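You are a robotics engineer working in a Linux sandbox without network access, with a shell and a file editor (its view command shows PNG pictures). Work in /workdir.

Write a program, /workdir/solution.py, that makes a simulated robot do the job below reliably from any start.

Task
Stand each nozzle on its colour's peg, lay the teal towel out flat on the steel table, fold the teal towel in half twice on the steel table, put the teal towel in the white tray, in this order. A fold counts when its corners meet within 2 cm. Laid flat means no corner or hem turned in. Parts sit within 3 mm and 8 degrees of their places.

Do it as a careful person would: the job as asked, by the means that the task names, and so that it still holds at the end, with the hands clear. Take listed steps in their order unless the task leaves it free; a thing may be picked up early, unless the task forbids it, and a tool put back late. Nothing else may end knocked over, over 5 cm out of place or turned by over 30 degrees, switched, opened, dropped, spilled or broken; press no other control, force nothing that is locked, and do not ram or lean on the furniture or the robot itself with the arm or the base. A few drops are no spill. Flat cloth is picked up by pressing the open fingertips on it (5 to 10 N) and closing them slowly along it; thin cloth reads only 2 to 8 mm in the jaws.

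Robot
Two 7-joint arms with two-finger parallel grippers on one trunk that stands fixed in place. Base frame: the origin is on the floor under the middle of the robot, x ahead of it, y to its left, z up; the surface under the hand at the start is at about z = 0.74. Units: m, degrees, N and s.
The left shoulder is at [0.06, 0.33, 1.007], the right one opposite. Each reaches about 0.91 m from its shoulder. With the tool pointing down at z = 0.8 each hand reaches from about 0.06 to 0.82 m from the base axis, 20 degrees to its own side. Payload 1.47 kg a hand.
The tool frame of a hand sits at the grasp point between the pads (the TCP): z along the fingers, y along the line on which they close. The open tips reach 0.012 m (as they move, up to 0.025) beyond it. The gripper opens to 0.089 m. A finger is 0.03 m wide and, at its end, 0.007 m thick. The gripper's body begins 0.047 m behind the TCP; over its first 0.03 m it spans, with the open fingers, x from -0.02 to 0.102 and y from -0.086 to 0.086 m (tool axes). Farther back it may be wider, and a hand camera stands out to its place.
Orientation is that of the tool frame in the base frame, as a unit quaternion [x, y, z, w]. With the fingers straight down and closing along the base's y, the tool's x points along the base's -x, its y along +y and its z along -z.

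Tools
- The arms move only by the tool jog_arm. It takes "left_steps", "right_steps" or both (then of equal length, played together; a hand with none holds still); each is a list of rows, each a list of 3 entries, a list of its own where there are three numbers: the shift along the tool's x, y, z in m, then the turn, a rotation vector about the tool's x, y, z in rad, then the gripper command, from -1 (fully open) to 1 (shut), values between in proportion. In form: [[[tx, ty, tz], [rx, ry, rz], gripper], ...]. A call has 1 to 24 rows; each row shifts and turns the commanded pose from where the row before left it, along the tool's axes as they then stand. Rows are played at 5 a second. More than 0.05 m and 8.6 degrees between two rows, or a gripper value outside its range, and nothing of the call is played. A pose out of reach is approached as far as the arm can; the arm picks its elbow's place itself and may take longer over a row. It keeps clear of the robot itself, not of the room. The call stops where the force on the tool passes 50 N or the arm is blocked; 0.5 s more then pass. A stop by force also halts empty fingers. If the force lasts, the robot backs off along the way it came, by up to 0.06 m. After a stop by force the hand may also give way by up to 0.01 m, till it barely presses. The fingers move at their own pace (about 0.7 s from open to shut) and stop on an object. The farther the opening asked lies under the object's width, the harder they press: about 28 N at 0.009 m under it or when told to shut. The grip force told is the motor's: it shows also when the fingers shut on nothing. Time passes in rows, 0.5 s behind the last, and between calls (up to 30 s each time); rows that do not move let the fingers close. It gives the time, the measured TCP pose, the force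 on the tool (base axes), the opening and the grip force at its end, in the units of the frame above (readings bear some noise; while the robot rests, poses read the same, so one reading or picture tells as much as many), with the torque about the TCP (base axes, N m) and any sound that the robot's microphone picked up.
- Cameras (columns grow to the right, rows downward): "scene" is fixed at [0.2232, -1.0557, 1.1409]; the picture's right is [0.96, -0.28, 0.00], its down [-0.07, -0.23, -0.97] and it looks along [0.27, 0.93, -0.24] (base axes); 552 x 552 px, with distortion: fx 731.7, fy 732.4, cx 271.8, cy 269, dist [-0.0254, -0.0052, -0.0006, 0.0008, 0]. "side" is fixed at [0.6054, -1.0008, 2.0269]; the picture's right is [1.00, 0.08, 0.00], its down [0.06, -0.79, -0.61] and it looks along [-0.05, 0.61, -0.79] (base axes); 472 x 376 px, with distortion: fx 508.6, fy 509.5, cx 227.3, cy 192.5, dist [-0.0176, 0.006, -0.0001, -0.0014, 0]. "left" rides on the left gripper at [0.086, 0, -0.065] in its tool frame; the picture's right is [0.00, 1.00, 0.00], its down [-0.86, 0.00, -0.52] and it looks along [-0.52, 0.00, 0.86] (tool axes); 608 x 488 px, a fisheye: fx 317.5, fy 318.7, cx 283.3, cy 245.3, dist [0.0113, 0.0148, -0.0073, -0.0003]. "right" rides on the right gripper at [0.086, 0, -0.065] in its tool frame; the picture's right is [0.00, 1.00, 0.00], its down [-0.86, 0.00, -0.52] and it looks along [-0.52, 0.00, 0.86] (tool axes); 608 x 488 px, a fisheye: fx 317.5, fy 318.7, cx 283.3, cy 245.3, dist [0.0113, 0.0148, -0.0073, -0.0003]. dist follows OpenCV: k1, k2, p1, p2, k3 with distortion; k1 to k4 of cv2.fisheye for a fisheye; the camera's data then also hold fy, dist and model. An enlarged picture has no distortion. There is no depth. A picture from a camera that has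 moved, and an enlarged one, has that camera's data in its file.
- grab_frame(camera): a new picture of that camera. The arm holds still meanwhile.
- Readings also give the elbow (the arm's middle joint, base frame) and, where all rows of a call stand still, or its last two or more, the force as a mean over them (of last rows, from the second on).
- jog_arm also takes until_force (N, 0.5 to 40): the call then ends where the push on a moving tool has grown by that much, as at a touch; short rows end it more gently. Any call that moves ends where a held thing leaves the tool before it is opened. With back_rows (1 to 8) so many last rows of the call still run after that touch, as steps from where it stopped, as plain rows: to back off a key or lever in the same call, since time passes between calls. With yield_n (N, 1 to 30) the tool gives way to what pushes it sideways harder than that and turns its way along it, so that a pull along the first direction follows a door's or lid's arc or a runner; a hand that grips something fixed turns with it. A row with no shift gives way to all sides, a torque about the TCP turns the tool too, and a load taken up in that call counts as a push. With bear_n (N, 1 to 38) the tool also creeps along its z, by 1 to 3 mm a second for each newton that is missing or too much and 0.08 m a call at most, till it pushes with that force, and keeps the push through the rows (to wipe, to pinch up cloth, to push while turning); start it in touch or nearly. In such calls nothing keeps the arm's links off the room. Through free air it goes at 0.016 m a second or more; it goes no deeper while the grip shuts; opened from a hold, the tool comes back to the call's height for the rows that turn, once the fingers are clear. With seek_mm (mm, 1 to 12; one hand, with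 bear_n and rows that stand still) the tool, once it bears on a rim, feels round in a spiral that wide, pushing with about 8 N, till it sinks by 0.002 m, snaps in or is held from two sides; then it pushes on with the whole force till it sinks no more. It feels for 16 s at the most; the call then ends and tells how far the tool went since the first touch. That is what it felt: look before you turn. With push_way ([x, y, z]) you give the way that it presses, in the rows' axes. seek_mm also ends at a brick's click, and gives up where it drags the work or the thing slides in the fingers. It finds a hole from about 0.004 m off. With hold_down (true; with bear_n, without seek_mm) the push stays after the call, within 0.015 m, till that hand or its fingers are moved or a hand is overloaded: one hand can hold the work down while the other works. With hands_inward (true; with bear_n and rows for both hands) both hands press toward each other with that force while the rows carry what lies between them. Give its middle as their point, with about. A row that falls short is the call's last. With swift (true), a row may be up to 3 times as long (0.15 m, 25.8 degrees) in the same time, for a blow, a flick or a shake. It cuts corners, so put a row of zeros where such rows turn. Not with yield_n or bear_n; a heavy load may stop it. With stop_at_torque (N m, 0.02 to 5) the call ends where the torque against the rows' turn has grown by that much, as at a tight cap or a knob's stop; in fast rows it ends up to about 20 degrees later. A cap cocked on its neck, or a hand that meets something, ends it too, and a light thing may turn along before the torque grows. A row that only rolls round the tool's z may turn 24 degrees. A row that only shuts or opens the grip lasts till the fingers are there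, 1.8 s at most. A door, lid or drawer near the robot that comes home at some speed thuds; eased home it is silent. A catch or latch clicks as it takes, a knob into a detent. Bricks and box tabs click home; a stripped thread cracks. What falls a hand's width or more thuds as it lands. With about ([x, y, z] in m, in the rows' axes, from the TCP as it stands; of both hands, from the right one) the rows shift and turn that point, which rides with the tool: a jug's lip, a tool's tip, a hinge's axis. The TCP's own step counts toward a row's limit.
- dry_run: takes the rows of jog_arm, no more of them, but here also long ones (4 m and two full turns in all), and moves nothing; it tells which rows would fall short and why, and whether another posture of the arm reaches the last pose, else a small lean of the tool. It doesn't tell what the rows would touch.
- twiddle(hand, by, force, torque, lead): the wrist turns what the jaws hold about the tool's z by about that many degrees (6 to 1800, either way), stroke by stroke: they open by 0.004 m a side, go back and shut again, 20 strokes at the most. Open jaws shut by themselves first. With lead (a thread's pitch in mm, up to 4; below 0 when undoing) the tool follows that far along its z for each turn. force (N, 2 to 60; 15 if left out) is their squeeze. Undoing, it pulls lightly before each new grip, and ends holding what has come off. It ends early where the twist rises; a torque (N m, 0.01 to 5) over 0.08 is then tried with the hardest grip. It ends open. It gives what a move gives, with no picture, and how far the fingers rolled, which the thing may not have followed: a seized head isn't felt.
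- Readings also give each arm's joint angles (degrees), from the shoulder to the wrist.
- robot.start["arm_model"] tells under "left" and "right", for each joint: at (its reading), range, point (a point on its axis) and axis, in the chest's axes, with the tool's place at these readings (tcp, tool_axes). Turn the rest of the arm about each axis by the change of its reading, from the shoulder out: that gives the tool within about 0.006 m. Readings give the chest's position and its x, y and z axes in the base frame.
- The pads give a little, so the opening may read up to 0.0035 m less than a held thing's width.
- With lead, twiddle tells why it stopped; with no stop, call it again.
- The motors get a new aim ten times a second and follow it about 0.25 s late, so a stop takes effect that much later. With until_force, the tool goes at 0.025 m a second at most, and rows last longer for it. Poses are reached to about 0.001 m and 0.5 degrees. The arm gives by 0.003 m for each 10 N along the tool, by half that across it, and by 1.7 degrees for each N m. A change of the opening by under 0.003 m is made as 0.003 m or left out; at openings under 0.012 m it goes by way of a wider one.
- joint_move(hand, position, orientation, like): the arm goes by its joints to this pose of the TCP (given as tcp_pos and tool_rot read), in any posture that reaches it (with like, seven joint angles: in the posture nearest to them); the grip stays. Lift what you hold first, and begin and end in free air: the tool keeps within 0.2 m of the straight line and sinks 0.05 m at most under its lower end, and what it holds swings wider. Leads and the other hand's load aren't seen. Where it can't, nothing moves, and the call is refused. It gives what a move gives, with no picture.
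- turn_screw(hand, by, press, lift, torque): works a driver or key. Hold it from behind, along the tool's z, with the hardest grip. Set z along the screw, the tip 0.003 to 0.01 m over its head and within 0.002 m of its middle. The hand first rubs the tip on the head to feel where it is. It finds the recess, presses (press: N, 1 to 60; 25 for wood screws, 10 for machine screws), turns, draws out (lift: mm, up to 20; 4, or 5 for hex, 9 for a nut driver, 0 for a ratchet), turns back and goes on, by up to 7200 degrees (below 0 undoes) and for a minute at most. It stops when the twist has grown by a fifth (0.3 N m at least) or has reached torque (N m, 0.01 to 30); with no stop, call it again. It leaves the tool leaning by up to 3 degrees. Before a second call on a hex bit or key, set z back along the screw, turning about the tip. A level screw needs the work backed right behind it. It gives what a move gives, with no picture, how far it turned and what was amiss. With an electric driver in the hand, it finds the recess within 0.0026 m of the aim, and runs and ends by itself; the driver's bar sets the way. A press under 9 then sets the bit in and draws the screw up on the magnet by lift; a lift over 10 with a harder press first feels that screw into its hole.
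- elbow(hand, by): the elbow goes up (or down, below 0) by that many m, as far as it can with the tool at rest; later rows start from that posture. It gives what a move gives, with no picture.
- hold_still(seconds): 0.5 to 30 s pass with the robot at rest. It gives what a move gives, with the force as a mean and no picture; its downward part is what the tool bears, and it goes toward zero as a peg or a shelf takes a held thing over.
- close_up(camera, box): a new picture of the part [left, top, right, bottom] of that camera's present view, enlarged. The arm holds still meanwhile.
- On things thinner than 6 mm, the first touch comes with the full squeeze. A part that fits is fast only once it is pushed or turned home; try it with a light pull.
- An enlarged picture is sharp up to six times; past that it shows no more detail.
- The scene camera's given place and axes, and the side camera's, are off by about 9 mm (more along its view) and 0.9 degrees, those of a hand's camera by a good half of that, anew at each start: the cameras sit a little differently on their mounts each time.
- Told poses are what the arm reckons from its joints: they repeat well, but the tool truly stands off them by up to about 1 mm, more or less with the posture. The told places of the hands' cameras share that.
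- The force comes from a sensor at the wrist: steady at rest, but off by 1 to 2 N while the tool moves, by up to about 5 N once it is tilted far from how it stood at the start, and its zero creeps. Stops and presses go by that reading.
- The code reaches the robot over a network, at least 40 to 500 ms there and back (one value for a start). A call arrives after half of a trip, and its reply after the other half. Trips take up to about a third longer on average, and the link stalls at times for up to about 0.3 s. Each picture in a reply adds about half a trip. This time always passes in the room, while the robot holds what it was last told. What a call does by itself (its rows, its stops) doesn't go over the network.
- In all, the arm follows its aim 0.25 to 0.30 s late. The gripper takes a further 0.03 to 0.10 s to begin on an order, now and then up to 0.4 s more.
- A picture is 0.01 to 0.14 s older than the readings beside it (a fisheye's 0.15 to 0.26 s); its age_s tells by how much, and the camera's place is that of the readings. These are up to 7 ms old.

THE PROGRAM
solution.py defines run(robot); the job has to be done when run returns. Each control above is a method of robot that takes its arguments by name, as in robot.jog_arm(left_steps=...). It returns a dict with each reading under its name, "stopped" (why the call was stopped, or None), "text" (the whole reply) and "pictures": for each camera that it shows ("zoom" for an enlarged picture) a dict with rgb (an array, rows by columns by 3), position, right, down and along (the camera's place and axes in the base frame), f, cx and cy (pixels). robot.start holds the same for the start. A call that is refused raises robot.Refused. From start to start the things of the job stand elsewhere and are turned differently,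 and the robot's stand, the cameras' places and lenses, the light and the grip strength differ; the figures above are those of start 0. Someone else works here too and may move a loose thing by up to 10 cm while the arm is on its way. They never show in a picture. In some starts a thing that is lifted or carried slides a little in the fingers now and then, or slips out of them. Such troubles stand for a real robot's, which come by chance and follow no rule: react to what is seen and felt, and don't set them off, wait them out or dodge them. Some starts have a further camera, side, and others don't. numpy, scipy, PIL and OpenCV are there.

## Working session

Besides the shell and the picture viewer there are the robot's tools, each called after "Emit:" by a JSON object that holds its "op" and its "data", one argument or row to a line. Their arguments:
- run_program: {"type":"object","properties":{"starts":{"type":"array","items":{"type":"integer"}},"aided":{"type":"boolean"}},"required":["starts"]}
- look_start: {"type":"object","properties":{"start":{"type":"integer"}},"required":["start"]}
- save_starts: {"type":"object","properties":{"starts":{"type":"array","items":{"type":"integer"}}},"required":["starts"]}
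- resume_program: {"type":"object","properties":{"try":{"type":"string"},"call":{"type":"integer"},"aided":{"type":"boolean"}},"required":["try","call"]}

Start 0 reads:
clock: 0.0
left_tcp_pos: [0.4125, 0.2091, 1.0178]
left_tool_rot: [0.001, 1.0, 0.0, 0.0]
left_wrist_force: [0.0, 0.0, 0.0]
left_moment: [0.0, 0.0, 0.0]
left_grip_width: 0.0888
left_grasp_force: 0.1
left_joint angles: [24.2, -20.4, -4.5, 128.9, -1.7, 71.5, -159.6]
left_elbow: [0.013, 0.3559, 1.3]
right_tcp_pos: [0.4427, -0.1339, 1.0608]
right_tool_rot: [-0.002, 1.0, 0.0, 0.001]
right_wrist_force: [0.0, 0.0, 0.0]
right_moment: [0.0, 0.0, 0.0]
right_grip_width: 0.0888
right_grasp_force: 0.0
right_joint angles: [56.3, -10.8, -26.4, 111.9, -5.0, 77.9, -148.8]
right_elbow: [0.0739, -0.35, 1.3041]
chest position: [0.0, -0.0, 1.0071]
chest axes: [[1.0, 0.0, 0.0], [0.0, 1.0, 0.0], [0.0, 0.0, 1.0]]
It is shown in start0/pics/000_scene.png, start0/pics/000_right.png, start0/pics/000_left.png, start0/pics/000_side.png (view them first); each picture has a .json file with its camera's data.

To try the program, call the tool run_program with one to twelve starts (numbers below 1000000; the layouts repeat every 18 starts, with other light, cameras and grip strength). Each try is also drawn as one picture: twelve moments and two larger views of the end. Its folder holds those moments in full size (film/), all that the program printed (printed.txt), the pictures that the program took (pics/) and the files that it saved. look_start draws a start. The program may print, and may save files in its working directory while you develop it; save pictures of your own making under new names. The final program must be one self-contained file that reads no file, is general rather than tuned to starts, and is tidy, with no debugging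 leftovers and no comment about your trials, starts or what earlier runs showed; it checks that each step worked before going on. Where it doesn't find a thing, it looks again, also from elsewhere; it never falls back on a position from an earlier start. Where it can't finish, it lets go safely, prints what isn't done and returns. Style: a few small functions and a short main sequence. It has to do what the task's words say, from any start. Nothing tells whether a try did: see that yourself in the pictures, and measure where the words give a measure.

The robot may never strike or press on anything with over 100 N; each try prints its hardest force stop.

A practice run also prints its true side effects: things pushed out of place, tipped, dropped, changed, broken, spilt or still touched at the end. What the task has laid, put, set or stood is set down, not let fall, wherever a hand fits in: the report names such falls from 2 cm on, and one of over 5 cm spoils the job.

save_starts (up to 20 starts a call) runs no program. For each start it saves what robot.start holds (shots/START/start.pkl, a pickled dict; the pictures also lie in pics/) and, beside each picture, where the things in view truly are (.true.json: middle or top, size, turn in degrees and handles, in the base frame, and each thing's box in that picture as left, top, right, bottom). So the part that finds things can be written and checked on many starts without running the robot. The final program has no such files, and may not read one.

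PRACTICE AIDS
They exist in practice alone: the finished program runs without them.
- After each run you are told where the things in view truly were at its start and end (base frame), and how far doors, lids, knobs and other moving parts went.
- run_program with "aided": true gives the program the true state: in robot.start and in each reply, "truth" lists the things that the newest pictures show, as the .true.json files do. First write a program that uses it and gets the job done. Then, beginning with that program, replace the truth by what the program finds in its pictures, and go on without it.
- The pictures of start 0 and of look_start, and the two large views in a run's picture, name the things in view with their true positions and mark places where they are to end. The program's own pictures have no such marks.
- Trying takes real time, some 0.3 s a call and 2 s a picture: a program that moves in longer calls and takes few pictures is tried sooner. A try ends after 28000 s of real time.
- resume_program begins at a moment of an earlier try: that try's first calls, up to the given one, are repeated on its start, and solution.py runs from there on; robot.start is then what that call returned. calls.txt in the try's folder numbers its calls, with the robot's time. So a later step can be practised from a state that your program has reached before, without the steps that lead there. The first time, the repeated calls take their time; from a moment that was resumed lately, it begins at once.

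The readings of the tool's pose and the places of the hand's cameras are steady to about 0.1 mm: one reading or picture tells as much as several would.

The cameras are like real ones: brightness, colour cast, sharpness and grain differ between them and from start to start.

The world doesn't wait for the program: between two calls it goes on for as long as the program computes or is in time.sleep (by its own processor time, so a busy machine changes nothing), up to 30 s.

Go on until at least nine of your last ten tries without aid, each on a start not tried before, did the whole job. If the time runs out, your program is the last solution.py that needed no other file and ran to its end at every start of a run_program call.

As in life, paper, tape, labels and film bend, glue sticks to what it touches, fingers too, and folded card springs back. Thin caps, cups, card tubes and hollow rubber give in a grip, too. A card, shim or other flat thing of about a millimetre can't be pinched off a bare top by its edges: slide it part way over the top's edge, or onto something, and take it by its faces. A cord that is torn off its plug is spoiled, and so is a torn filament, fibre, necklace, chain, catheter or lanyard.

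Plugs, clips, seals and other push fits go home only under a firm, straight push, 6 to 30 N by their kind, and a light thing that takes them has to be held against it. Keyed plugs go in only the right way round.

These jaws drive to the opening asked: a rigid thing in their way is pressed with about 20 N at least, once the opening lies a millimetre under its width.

```bash
cd /workdir; ls -laR . | head -60; cat start0/pics/*.json; nproc; free -g; python3 -V
```

```text
.:
total 16
drwxr-xr-x  4 agent agent 4096 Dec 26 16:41 .
drwxr-xr-x 22 root  root  4096 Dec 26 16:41 ..
drwxr-xr-x  2 agent agent 4096 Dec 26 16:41 pics
drwxr-xr-x  3 agent agent 4096 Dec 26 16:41 start0

./pics:
total 8
drwxr-xr-x 2 agent agent 4096 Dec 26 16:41 .
drwxr-xr-x 4 agent agent 4096 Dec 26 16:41 ..

./start0:
total 12
drwxr-xr-x 3 agent agent 4096 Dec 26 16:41 .
drwxr-xr-x 4 agent agent 4096 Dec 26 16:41 ..
drwxr-xr-x 2 agent agent 4096 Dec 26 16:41 pics

./start0/pics:
total 1320
drwxr-xr-x 2 agent agent   4096 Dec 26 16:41 .
drwxr-xr-x 3 agent agent   4096 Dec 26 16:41 ..
-rw-r--r-- 1 agent agent    272 Jan  1  1970 000_left.json
-rw-r--r-- 1 agent agent 398621 Jan  1  1970 000_left.png
-rw-r--r-- 1 agent agent    271 Jan  1  1970 000_right.json
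-rw-r--r-- 1 agent agent 328088 Jan  1  1970 000_right.png
-rw-r--r-- 1 agent agent    279 Jan  1  1970 000_scene.json
-rw-r--r-- 1 agent agent 351548 Jan  1  1970 000_scene.png
-rw-r--r-- 1 agent agent    275 Jan  1  1970 000_side.json
-rw-r--r-- 1 agent agent 238866 Jan  1  1970 000_side.png
{"position": [0.3257, 0.2096, 1.0826], "right": [0.0004, 1.0, 0.0004], "down": [0.8553, -0.0005, 0.5181], "along": [0.5181, 0.0001, -0.8553], "f": 317.5, "cx": 283.3, "cy": 245.3, "fy": 318.7, "dist": [0.0113, 0.0148, -0.0073, -0.0003], "model": "fisheye", "age_s": 0.167}{"position": [0.356, -0.1344, 1.1248], "right": [-0.004, 1.0, -0.0006], "down": [0.8546, 0.0037, 0.5194], "along": [0.5194, 0.0015, -0.8546], "f": 317.5, "cx": 283.3, "cy": 245.3, "fy": 318.7, "dist": [0.0113, 0.0148, -0.0073, -0.0003], "model": "fisheye", "age_s": 0.21}{"position": [0.2232, -1.0557, 1.1409], "right": [0.9599, -0.2805, 0.0], "down": [-0.0661, -0.2262, -0.9718], "along": [0.2726, 0.9328, -0.2357], "f": 731.7, "cx": 271.8, "cy": 269.0, "fy": 732.4, "dist": [-0.0254, -0.0052, -0.0006, 0.0008, 0], "model": "radial", "age_s": 0.034}{"position": [0.6054, -1.0008, 2.0269], "right": [0.9969, 0.079, 0.0], "down": [0.0627, -0.7913, -0.6083], "along": [-0.0481, 0.6064, -0.7937], "f": 508.6, "cx": 227.3, "cy": 192.5, "fy": 509.5, "dist": [-0.0176, 0.006, -0.0001, -0.0014, 0], "model": "radial", "age_s": 0.03}2
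               total        used        free      shared  buff/cache   available
Mem:               3           0           3           0           0           3
Swap:              0           0           0
Python 3.13.15
```

View /workdir/start0/pics/000_scene.png

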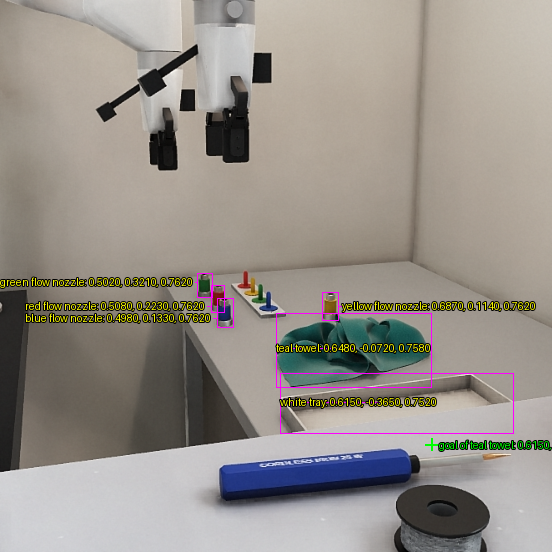

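View /workdir/start0/pics/000_side.png

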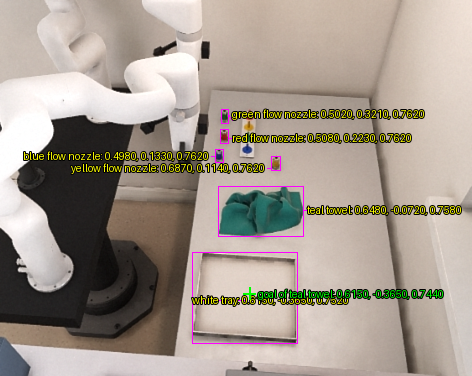

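View /workdir/start0/pics/000_left.png

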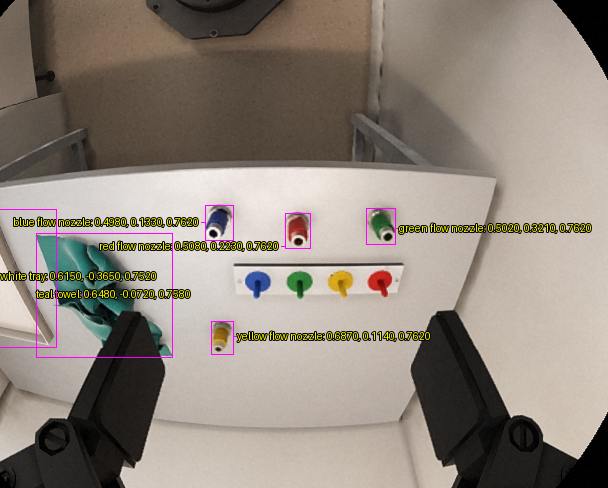

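View /workdir/start0/pics/000_right.png

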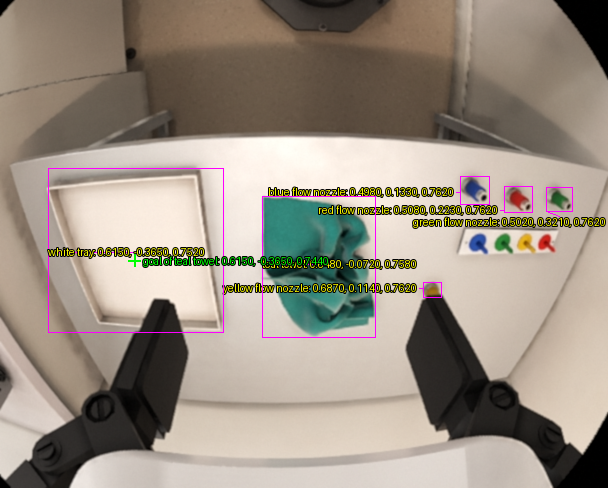

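Emit:
{"op": "save_starts", "data": {
  "starts": [0,1,2,3,4,5,6,7,8,9,10,11,12,13,14,15,16,17]
}}

```text
shots/0: start.pkl, pics/000_scene.true.json, pics/000_right.true.json, pics/000_left.true.json, pics/000_side.true.json
shots/1: start.pkl, pics/000_scene.true.json, pics/000_right.true.json, pics/000_left.true.json, pics/000_side.true.json
shots/2: start.pkl, pics/000_scene.true.json, pics/000_right.true.json, pics/000_left.true.json, pics/000_side.true.json
shots/3: start.pkl, pics/000_scene.true.json, pics/000_right.true.json, pics/000_left.true.json, pics/000_side.true.json
shots/4: start.pkl, pics/000_scene.true.json, pics/000_right.true.json, pics/000_left.true.json, pics/000_side.true.json
shots/5: start.pkl, pics/000_scene.true.json, pics/000_right.true.json, pics/000_left.true.json, pics/000_side.true.json
shots/6: start.pkl, pics/000_scene.true.json, pics/000_right.true.json, pics/000_left.true.json, pics/000_side.true.json
shots/7: start.pkl, pics/000_scene.true.json, pics/000_right.true.json, pics/000_left.true.json, pics/000_side.true.json
shots/8: start.pkl, pics/000_scene.true.json, pics/000_right.true.json, pics/000_left.true.json, pics/000_side.true.json
shots/9: start.pkl, pics/000_scene.true.json, pics/000_right.true.json, pics/000_left.true.json, pics/000_side.true.json
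shots/10: start.pkl, pics/000_scene.true.json, pics/000_right.true.json, pics/000_left.true.json, pics/000_side.true.json
shots/11: start.pkl, pics/000_scene.true.json, pics/000_right.true.json, pics/000_left.true.json, pics/000_side.true.json
shots/12: start.pkl, pics/000_scene.true.json, pics/000_right.true.json, pics/000_left.true.json, pics/000_side.true.json
shots/13: start.pkl, pics/000_scene.true.json, pics/000_right.true.json, pics/000_left.true.json, pics/000_side.true.json
shots/14: start.pkl, pics/000_scene.true.json, pics/000_right.true.json, pics/000_left.true.json, pics/000_side.true.json
shots/15: start.pkl, pics/000_scene.true.json, pics/000_right.true.json, pics/000_left.true.json, pics/000_side.true.json
shots/16: start.pkl, pics/000_scene.true.json, pics/000_right.true.json, pics/000_left.true.json, pics/000_side.true.json
shots/17: start.pkl, pics/000_scene.true.json, pics/000_right.true.json, pics/000_left.true.json, pics/000_side.true.json
```

```bash
cd /workdir; ls -R shots/0; cat shots/0/pics/000_left.true.json; echo; cat shots/0/pics/000_side.true.json; python3 -c "
import pickle
d=pickle.load(open('shots/0/start.pkl','rb'))
for k,v in d.items():
    if k=='pictures':
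        for c,p in v.items():
            print(c,{a:(b if a!='rgb' else b.shape) for a,b in p.items()})
    else: print(k,repr(v))
"; pip list 2>/dev/null
```

```text
shots/0:
pics
start.pkl

shots/0/pics:
000_left.json
000_left.png
000_left.true.json
000_right.json
000_right.png
000_right.true.json
000_scene.json
000_scene.png
000_scene.true.json
000_side.json
000_side.png
000_side.true.json
{"time_s": 0.0, "things": [{"name": "red flow nozzle", "centre": [0.508, 0.223, 0.762], "size": [0.028, 0.028, 0.044], "yaw": -17.0, "tilt": 0, "foot_top_z": [0.74, 0.784], "box": [285, 213, 310, 248]}, {"name": "yellow flow nozzle", "centre": [0.687, 0.114, 0.762], "size": [0.028, 0.028, 0.044], "yaw": -131.0, "tilt": 0, "foot_top_z": [0.74, 0.784], "box": [211, 321, 233, 354]}, {"name": "green flow nozzle", "centre": [0.502, 0.321, 0.762], "size": [0.028, 0.028, 0.044], "yaw": 97.0, "tilt": 0, "foot_top_z": [0.74, 0.784], "box": [366, 208, 395, 244]}, {"name": "blue flow nozzle", "centre": [0.498, 0.133, 0.762], "size": [0.028, 0.028, 0.044], "yaw": 19.0, "tilt": 0, "foot_top_z": [0.74, 0.784], "box": [205, 205, 233, 240]}, {"name": "teal towel", "centre": [0.648, -0.072, 0.758], "corners": [[0.765, -0.106, 0.741], [0.765, 0.013, 0.741], [0.55, -0.03, 0.762], [0.521, -0.165, 0.741]], "top_z": 0.799, "own_corners": [[0.592, -0.059, 0.741], [0.521, -0.165, 0.741], [0.639, -0.17, 0.764], [0.765, 0.013, 0.741]], "lies_open": 0.34, "box": [36, 233, 172, 357]}, {"name": "steel table", "top": [0.735, -0.05, 0.74], "size": [1.044, 0.574], "yaw": -90.0}, {"name": "white tray", "top": [0.615, -0.365, 0.744], "size": [0.232, 0.262], "yaw": -90.0}, {"name": "white tray", "centre": [0.615, -0.365, 0.752], "size": [0.24, 0.27, 0.024], "yaw": -90.0, "tilt": 0, "foot_top_z": [0.74, 0.764], "box":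 [-77, 209, 56, 347]}]}
{"time_s": 0.0, "things": [{"name": "red flow nozzle", "centre": [0.508, 0.223, 0.762], "size": [0.028, 0.028, 0.044], "yaw": -17.0, "tilt": 0, "foot_top_z": [0.74, 0.784], "box": [220, 129, 228, 143]}, {"name": "yellow flow nozzle", "centre": [0.687, 0.114, 0.762], "size": [0.028, 0.028, 0.044], "yaw": -131.0, "tilt": 0, "foot_top_z": [0.74, 0.784], "box": [271, 156, 280, 170]}, {"name": "green flow nozzle", "centre": [0.502, 0.321, 0.762], "size": [0.028, 0.028, 0.044], "yaw": 97.0, "tilt": 0, "foot_top_z": [0.74, 0.784], "box": [221, 109, 228, 123]}, {"name": "blue flow nozzle", "centre": [0.498, 0.133, 0.762], "size": [0.028, 0.028, 0.044], "yaw": 19.0, "tilt": 0, "foot_top_z": [0.74, 0.784], "box": [215, 149, 223, 162]}, {"name": "teal towel", "centre": [0.648, -0.072, 0.758], "corners": [[0.765, -0.106, 0.741], [0.765, 0.013, 0.741], [0.55, -0.03, 0.762], [0.521, -0.165, 0.741]], "top_z": 0.799, "own_corners": [[0.592, -0.059, 0.741], [0.521, -0.165, 0.741], [0.639, -0.17, 0.764], [0.765, 0.013, 0.741]], "lies_open": 0.34, "box": [218, 186, 303, 236]}, {"name": "steel table", "top": [0.735, -0.05, 0.74], "size": [1.044, 0.574], "yaw": -90.0}, {"name": "white tray", "top": [0.615, -0.365, 0.744], "size": [0.232, 0.262], "yaw": -90.0}, {"name": "white tray", "centre": [0.615, -0.365, 0.752], "size": [0.24, 0.27, 0.024], "yaw": -90.0, "tilt": 0, "foot_top_z": [0.74, 0.764], "box": [192, 252, 297, 343]}]}stopped None
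text 'clock: 0.0\nleft_tcp_pos: [0.4125, 0.2091, 1.0178]\nleft_tool_rot: [0.001, 1.0, 0.0, 0.0]\nleft_wrist_force: [0.0, 0.0, 0.0]\nleft_moment: [0.0, 0.0, 0.0]\nleft_grip_width: 0.0888\nleft_grasp_force: 0.1\nleft_joint angles: [24.2, -20.4, -4.5, 128.9, -1.7, 71.5, -159.6]\nleft_elbow: [0.013, 0.3559, 1.3]\nright_tcp_pos: [0.4427, -0.1339, 1.0608]\nright_tool_rot: [-0.002, 1.0, 0.0, 0.001]\nright_wrist_force: [0.0, 0.0, 0.0]\nright_moment: [0.0, 0.0, 0.0]\nright_grip_width: 0.0888\nright_grasp_force: 0.0\nright_joint angles: [56.3, -10.8, -26.4, 111.9, -5.0, 77.9, -148.8]\nright_elbow: [0.0739, -0.35, 1.3041]\nchest position: [0.0, -0.0, 1.0071]\nchest axes: [[1.0, 0.0, 0.0], [0.0, 1.0, 0.0], [0.0, 0.0, 1.0]]'
clock 0.0
left_tcp_pos [0.4125, 0.2091, 1.0178]
left_tool_rot [0.001, 1.0, 0.0, 0.0]
left_wrist_force [0.0, 0.0, 0.0]
left_moment [0.0, 0.0, 0.0]
left_grip_width 0.0888
left_grasp_force 0.1
left_joint angles [24.2, -20.4, -4.5, 128.9, -1.7, 71.5, -159.6]
left_elbow [0.013, 0.3559, 1.3]
right_tcp_pos [0.4427, -0.1339, 1.0608]
right_tool_rot [-0.002, 1.0, 0.0, 0.001]
right_wrist_force [0.0, 0.0, 0.0]
right_moment [0.0, 0.0, 0.0]
right_grip_width 0.0888
right_grasp_force 0.0
right_joint angles [56.3, -10.8, -26.4, 111.9, -5.0, 77.9, -148.8]
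right_elbow [0.0739, -0.35, 1.3041]
chest position [0.0, -0.0, 1.0071]
chest axes [[1.0, 0.0, 0.0], [0.0, 1.0, 0.0], [0.0, 0.0, 1.0]]
scene {'position': array([ 0.2232, -1.0557,  1.1409]), 'right': array([ 0.9599, -0.2805,  0.    ]), 'down': array([-0.0661, -0.2262, -0.9718]), 'along': array([ 0.2726,  0.9328, -0.2357]), 'f': 731.7, 'cx': 271.8, 'cy': 269.0, 'fy': 732.4, 'dist': array([-0.0254, -0.0052, -0.0006,  0.0008,  0.    ]), 'model': 'radial', 'age_s': 0.034, 'rgb': (552, 552, 3)}
right {'position': array([ 0.356 , -0.1344,  1.1248]), 'right': array([-4.e-03,  1.e+00, -6.e-04]), 'down': array([0.8546, 0.0037, 0.5194]), 'along': array([ 0.5194,  0.0015, -0.8546]), 'f': 317.5, 'cx': 283.3, 'cy': 245.3, 'fy': 318.7, 'dist': array([ 0.0113,  0.0148, -0.0073, -0.0003]), 'model': 'fisheye', 'age_s': 0.21, 'rgb': (488, 608, 3)}
left {'position': array([0.3257, 0.2096, 1.0826]), 'right': array([4.e-04, 1.e+00, 4.e-04]), 'down': array([ 8.553e-01, -5.000e-04,  5.181e-01]), 'along': array([ 5.181e-01,  1.000e-04, -8.553e-01]), 'f': 317.5, 'cx': 283.3, 'cy': 245.3, 'fy': 318.7, 'dist': array([ 0.0113,  0.0148, -0.0073, -0.0003]), 'model': 'fisheye', 'age_s': 0.167, 'rgb': (488, 608, 3)}
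side {'position': array([ 0.6054, -1.0008,  2.0269]), 'right': array([0.9969, 0.079 , 0.    ]), 'down': array([ 0.0627, -0.7913, -0.6083]), 'along': array([-0.0481,  0.6064, -0.7937]), 'f': 508.6, 'cx': 227.3, 'cy': 192.5, 'fy': 509.5, 'dist': array([-0.0176,  0.006 , -0.0001, -0.0014,  0.    ]), 'model': 'radial', 'age_s': 0.03, 'rgb': (376, 472, 3)}
arm_model {'left': {'at': [24.17, -20.43, -4.53, 128.89, -1.66, 71.51, -159.61], 'range': [[-175.0, 175.0], [-116.0, 118.0], [-175.0, 175.0], [-3.0, 181.0], [-175.0, 175.0], [-95.0, 178.0], [-175.0, 175.0]], 'point': [[0.06, 0.33, 0.0], [0.06, 0.33, 0.0], [-0.0333, 0.3719, 0.2746], [0.0131, 0.3556, 0.2928], [0.3413, 0.2356, 0.2576], [0.3413, 0.2356, 0.2576], [0.4124, 0.2091, 0.1606]], 'axis': [[0.0, 0.0, -1.0], [0.4095, 0.9123, 0.0], [0.3185, -0.143, -0.9371], [0.3406, 0.9398, -0.0276], [-0.8885, 0.3314, 0.3174], [0.3494, 0.937, -0.0001], [0.0003, 0.0, 1.0]], 'slides': [False, False, False, False, False, False, False], 'tcp': [0.4124, 0.2091, 0.0108], 'tool_axes': [[-1.0, 0.001, 0.0003], [0.001, 1.0, 0.0], [-0.0003, 0.0, -1.0]]}, 'right': {'at': [56.28, -10.84, -26.35, 111.88, -4.97, 77.87, -148.82], 'range': [[-175.0, 175.0], [-116.0, 118.0], [-175.0, 175.0], [-3.0, 181.0], [-175.0, 175.0], [-95.0, 178.0], [-175.0, 175.0]], 'point': [[0.06, -0.33, 0.0], [0.06, -0.33, 0.0], [0.0294, -0.3758, 0.2878], [0.0745, -0.3503, 0.2966], [0.3777, -0.1733, 0.3003], [0.3777, -0.1733, 0.3003], [0.4427, -0.1338, 0.2034]], 'axis': [[0.0, 0.0, 1.0], [-0.8317, 0.5552, 0.0], [-0.1044, -0.1564, 0.9822], [-0.5033, 0.8601, 0.0835], [0.8349, 0.5089, -0.2096], [-0.5207, 0.8538, -0.0012], [0.0011, -0.0008, -1.0]], 'slides': [False, False, False, False, False, False, False], 'tcp': [0.4428, -0.1339, 0.0536], 'tool_axes': [[-1.0, -0.0034, -0.0011], [-0.0034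, 1.0, -0.0008], [0.0011, -0.0008, -1.0]]}}
```

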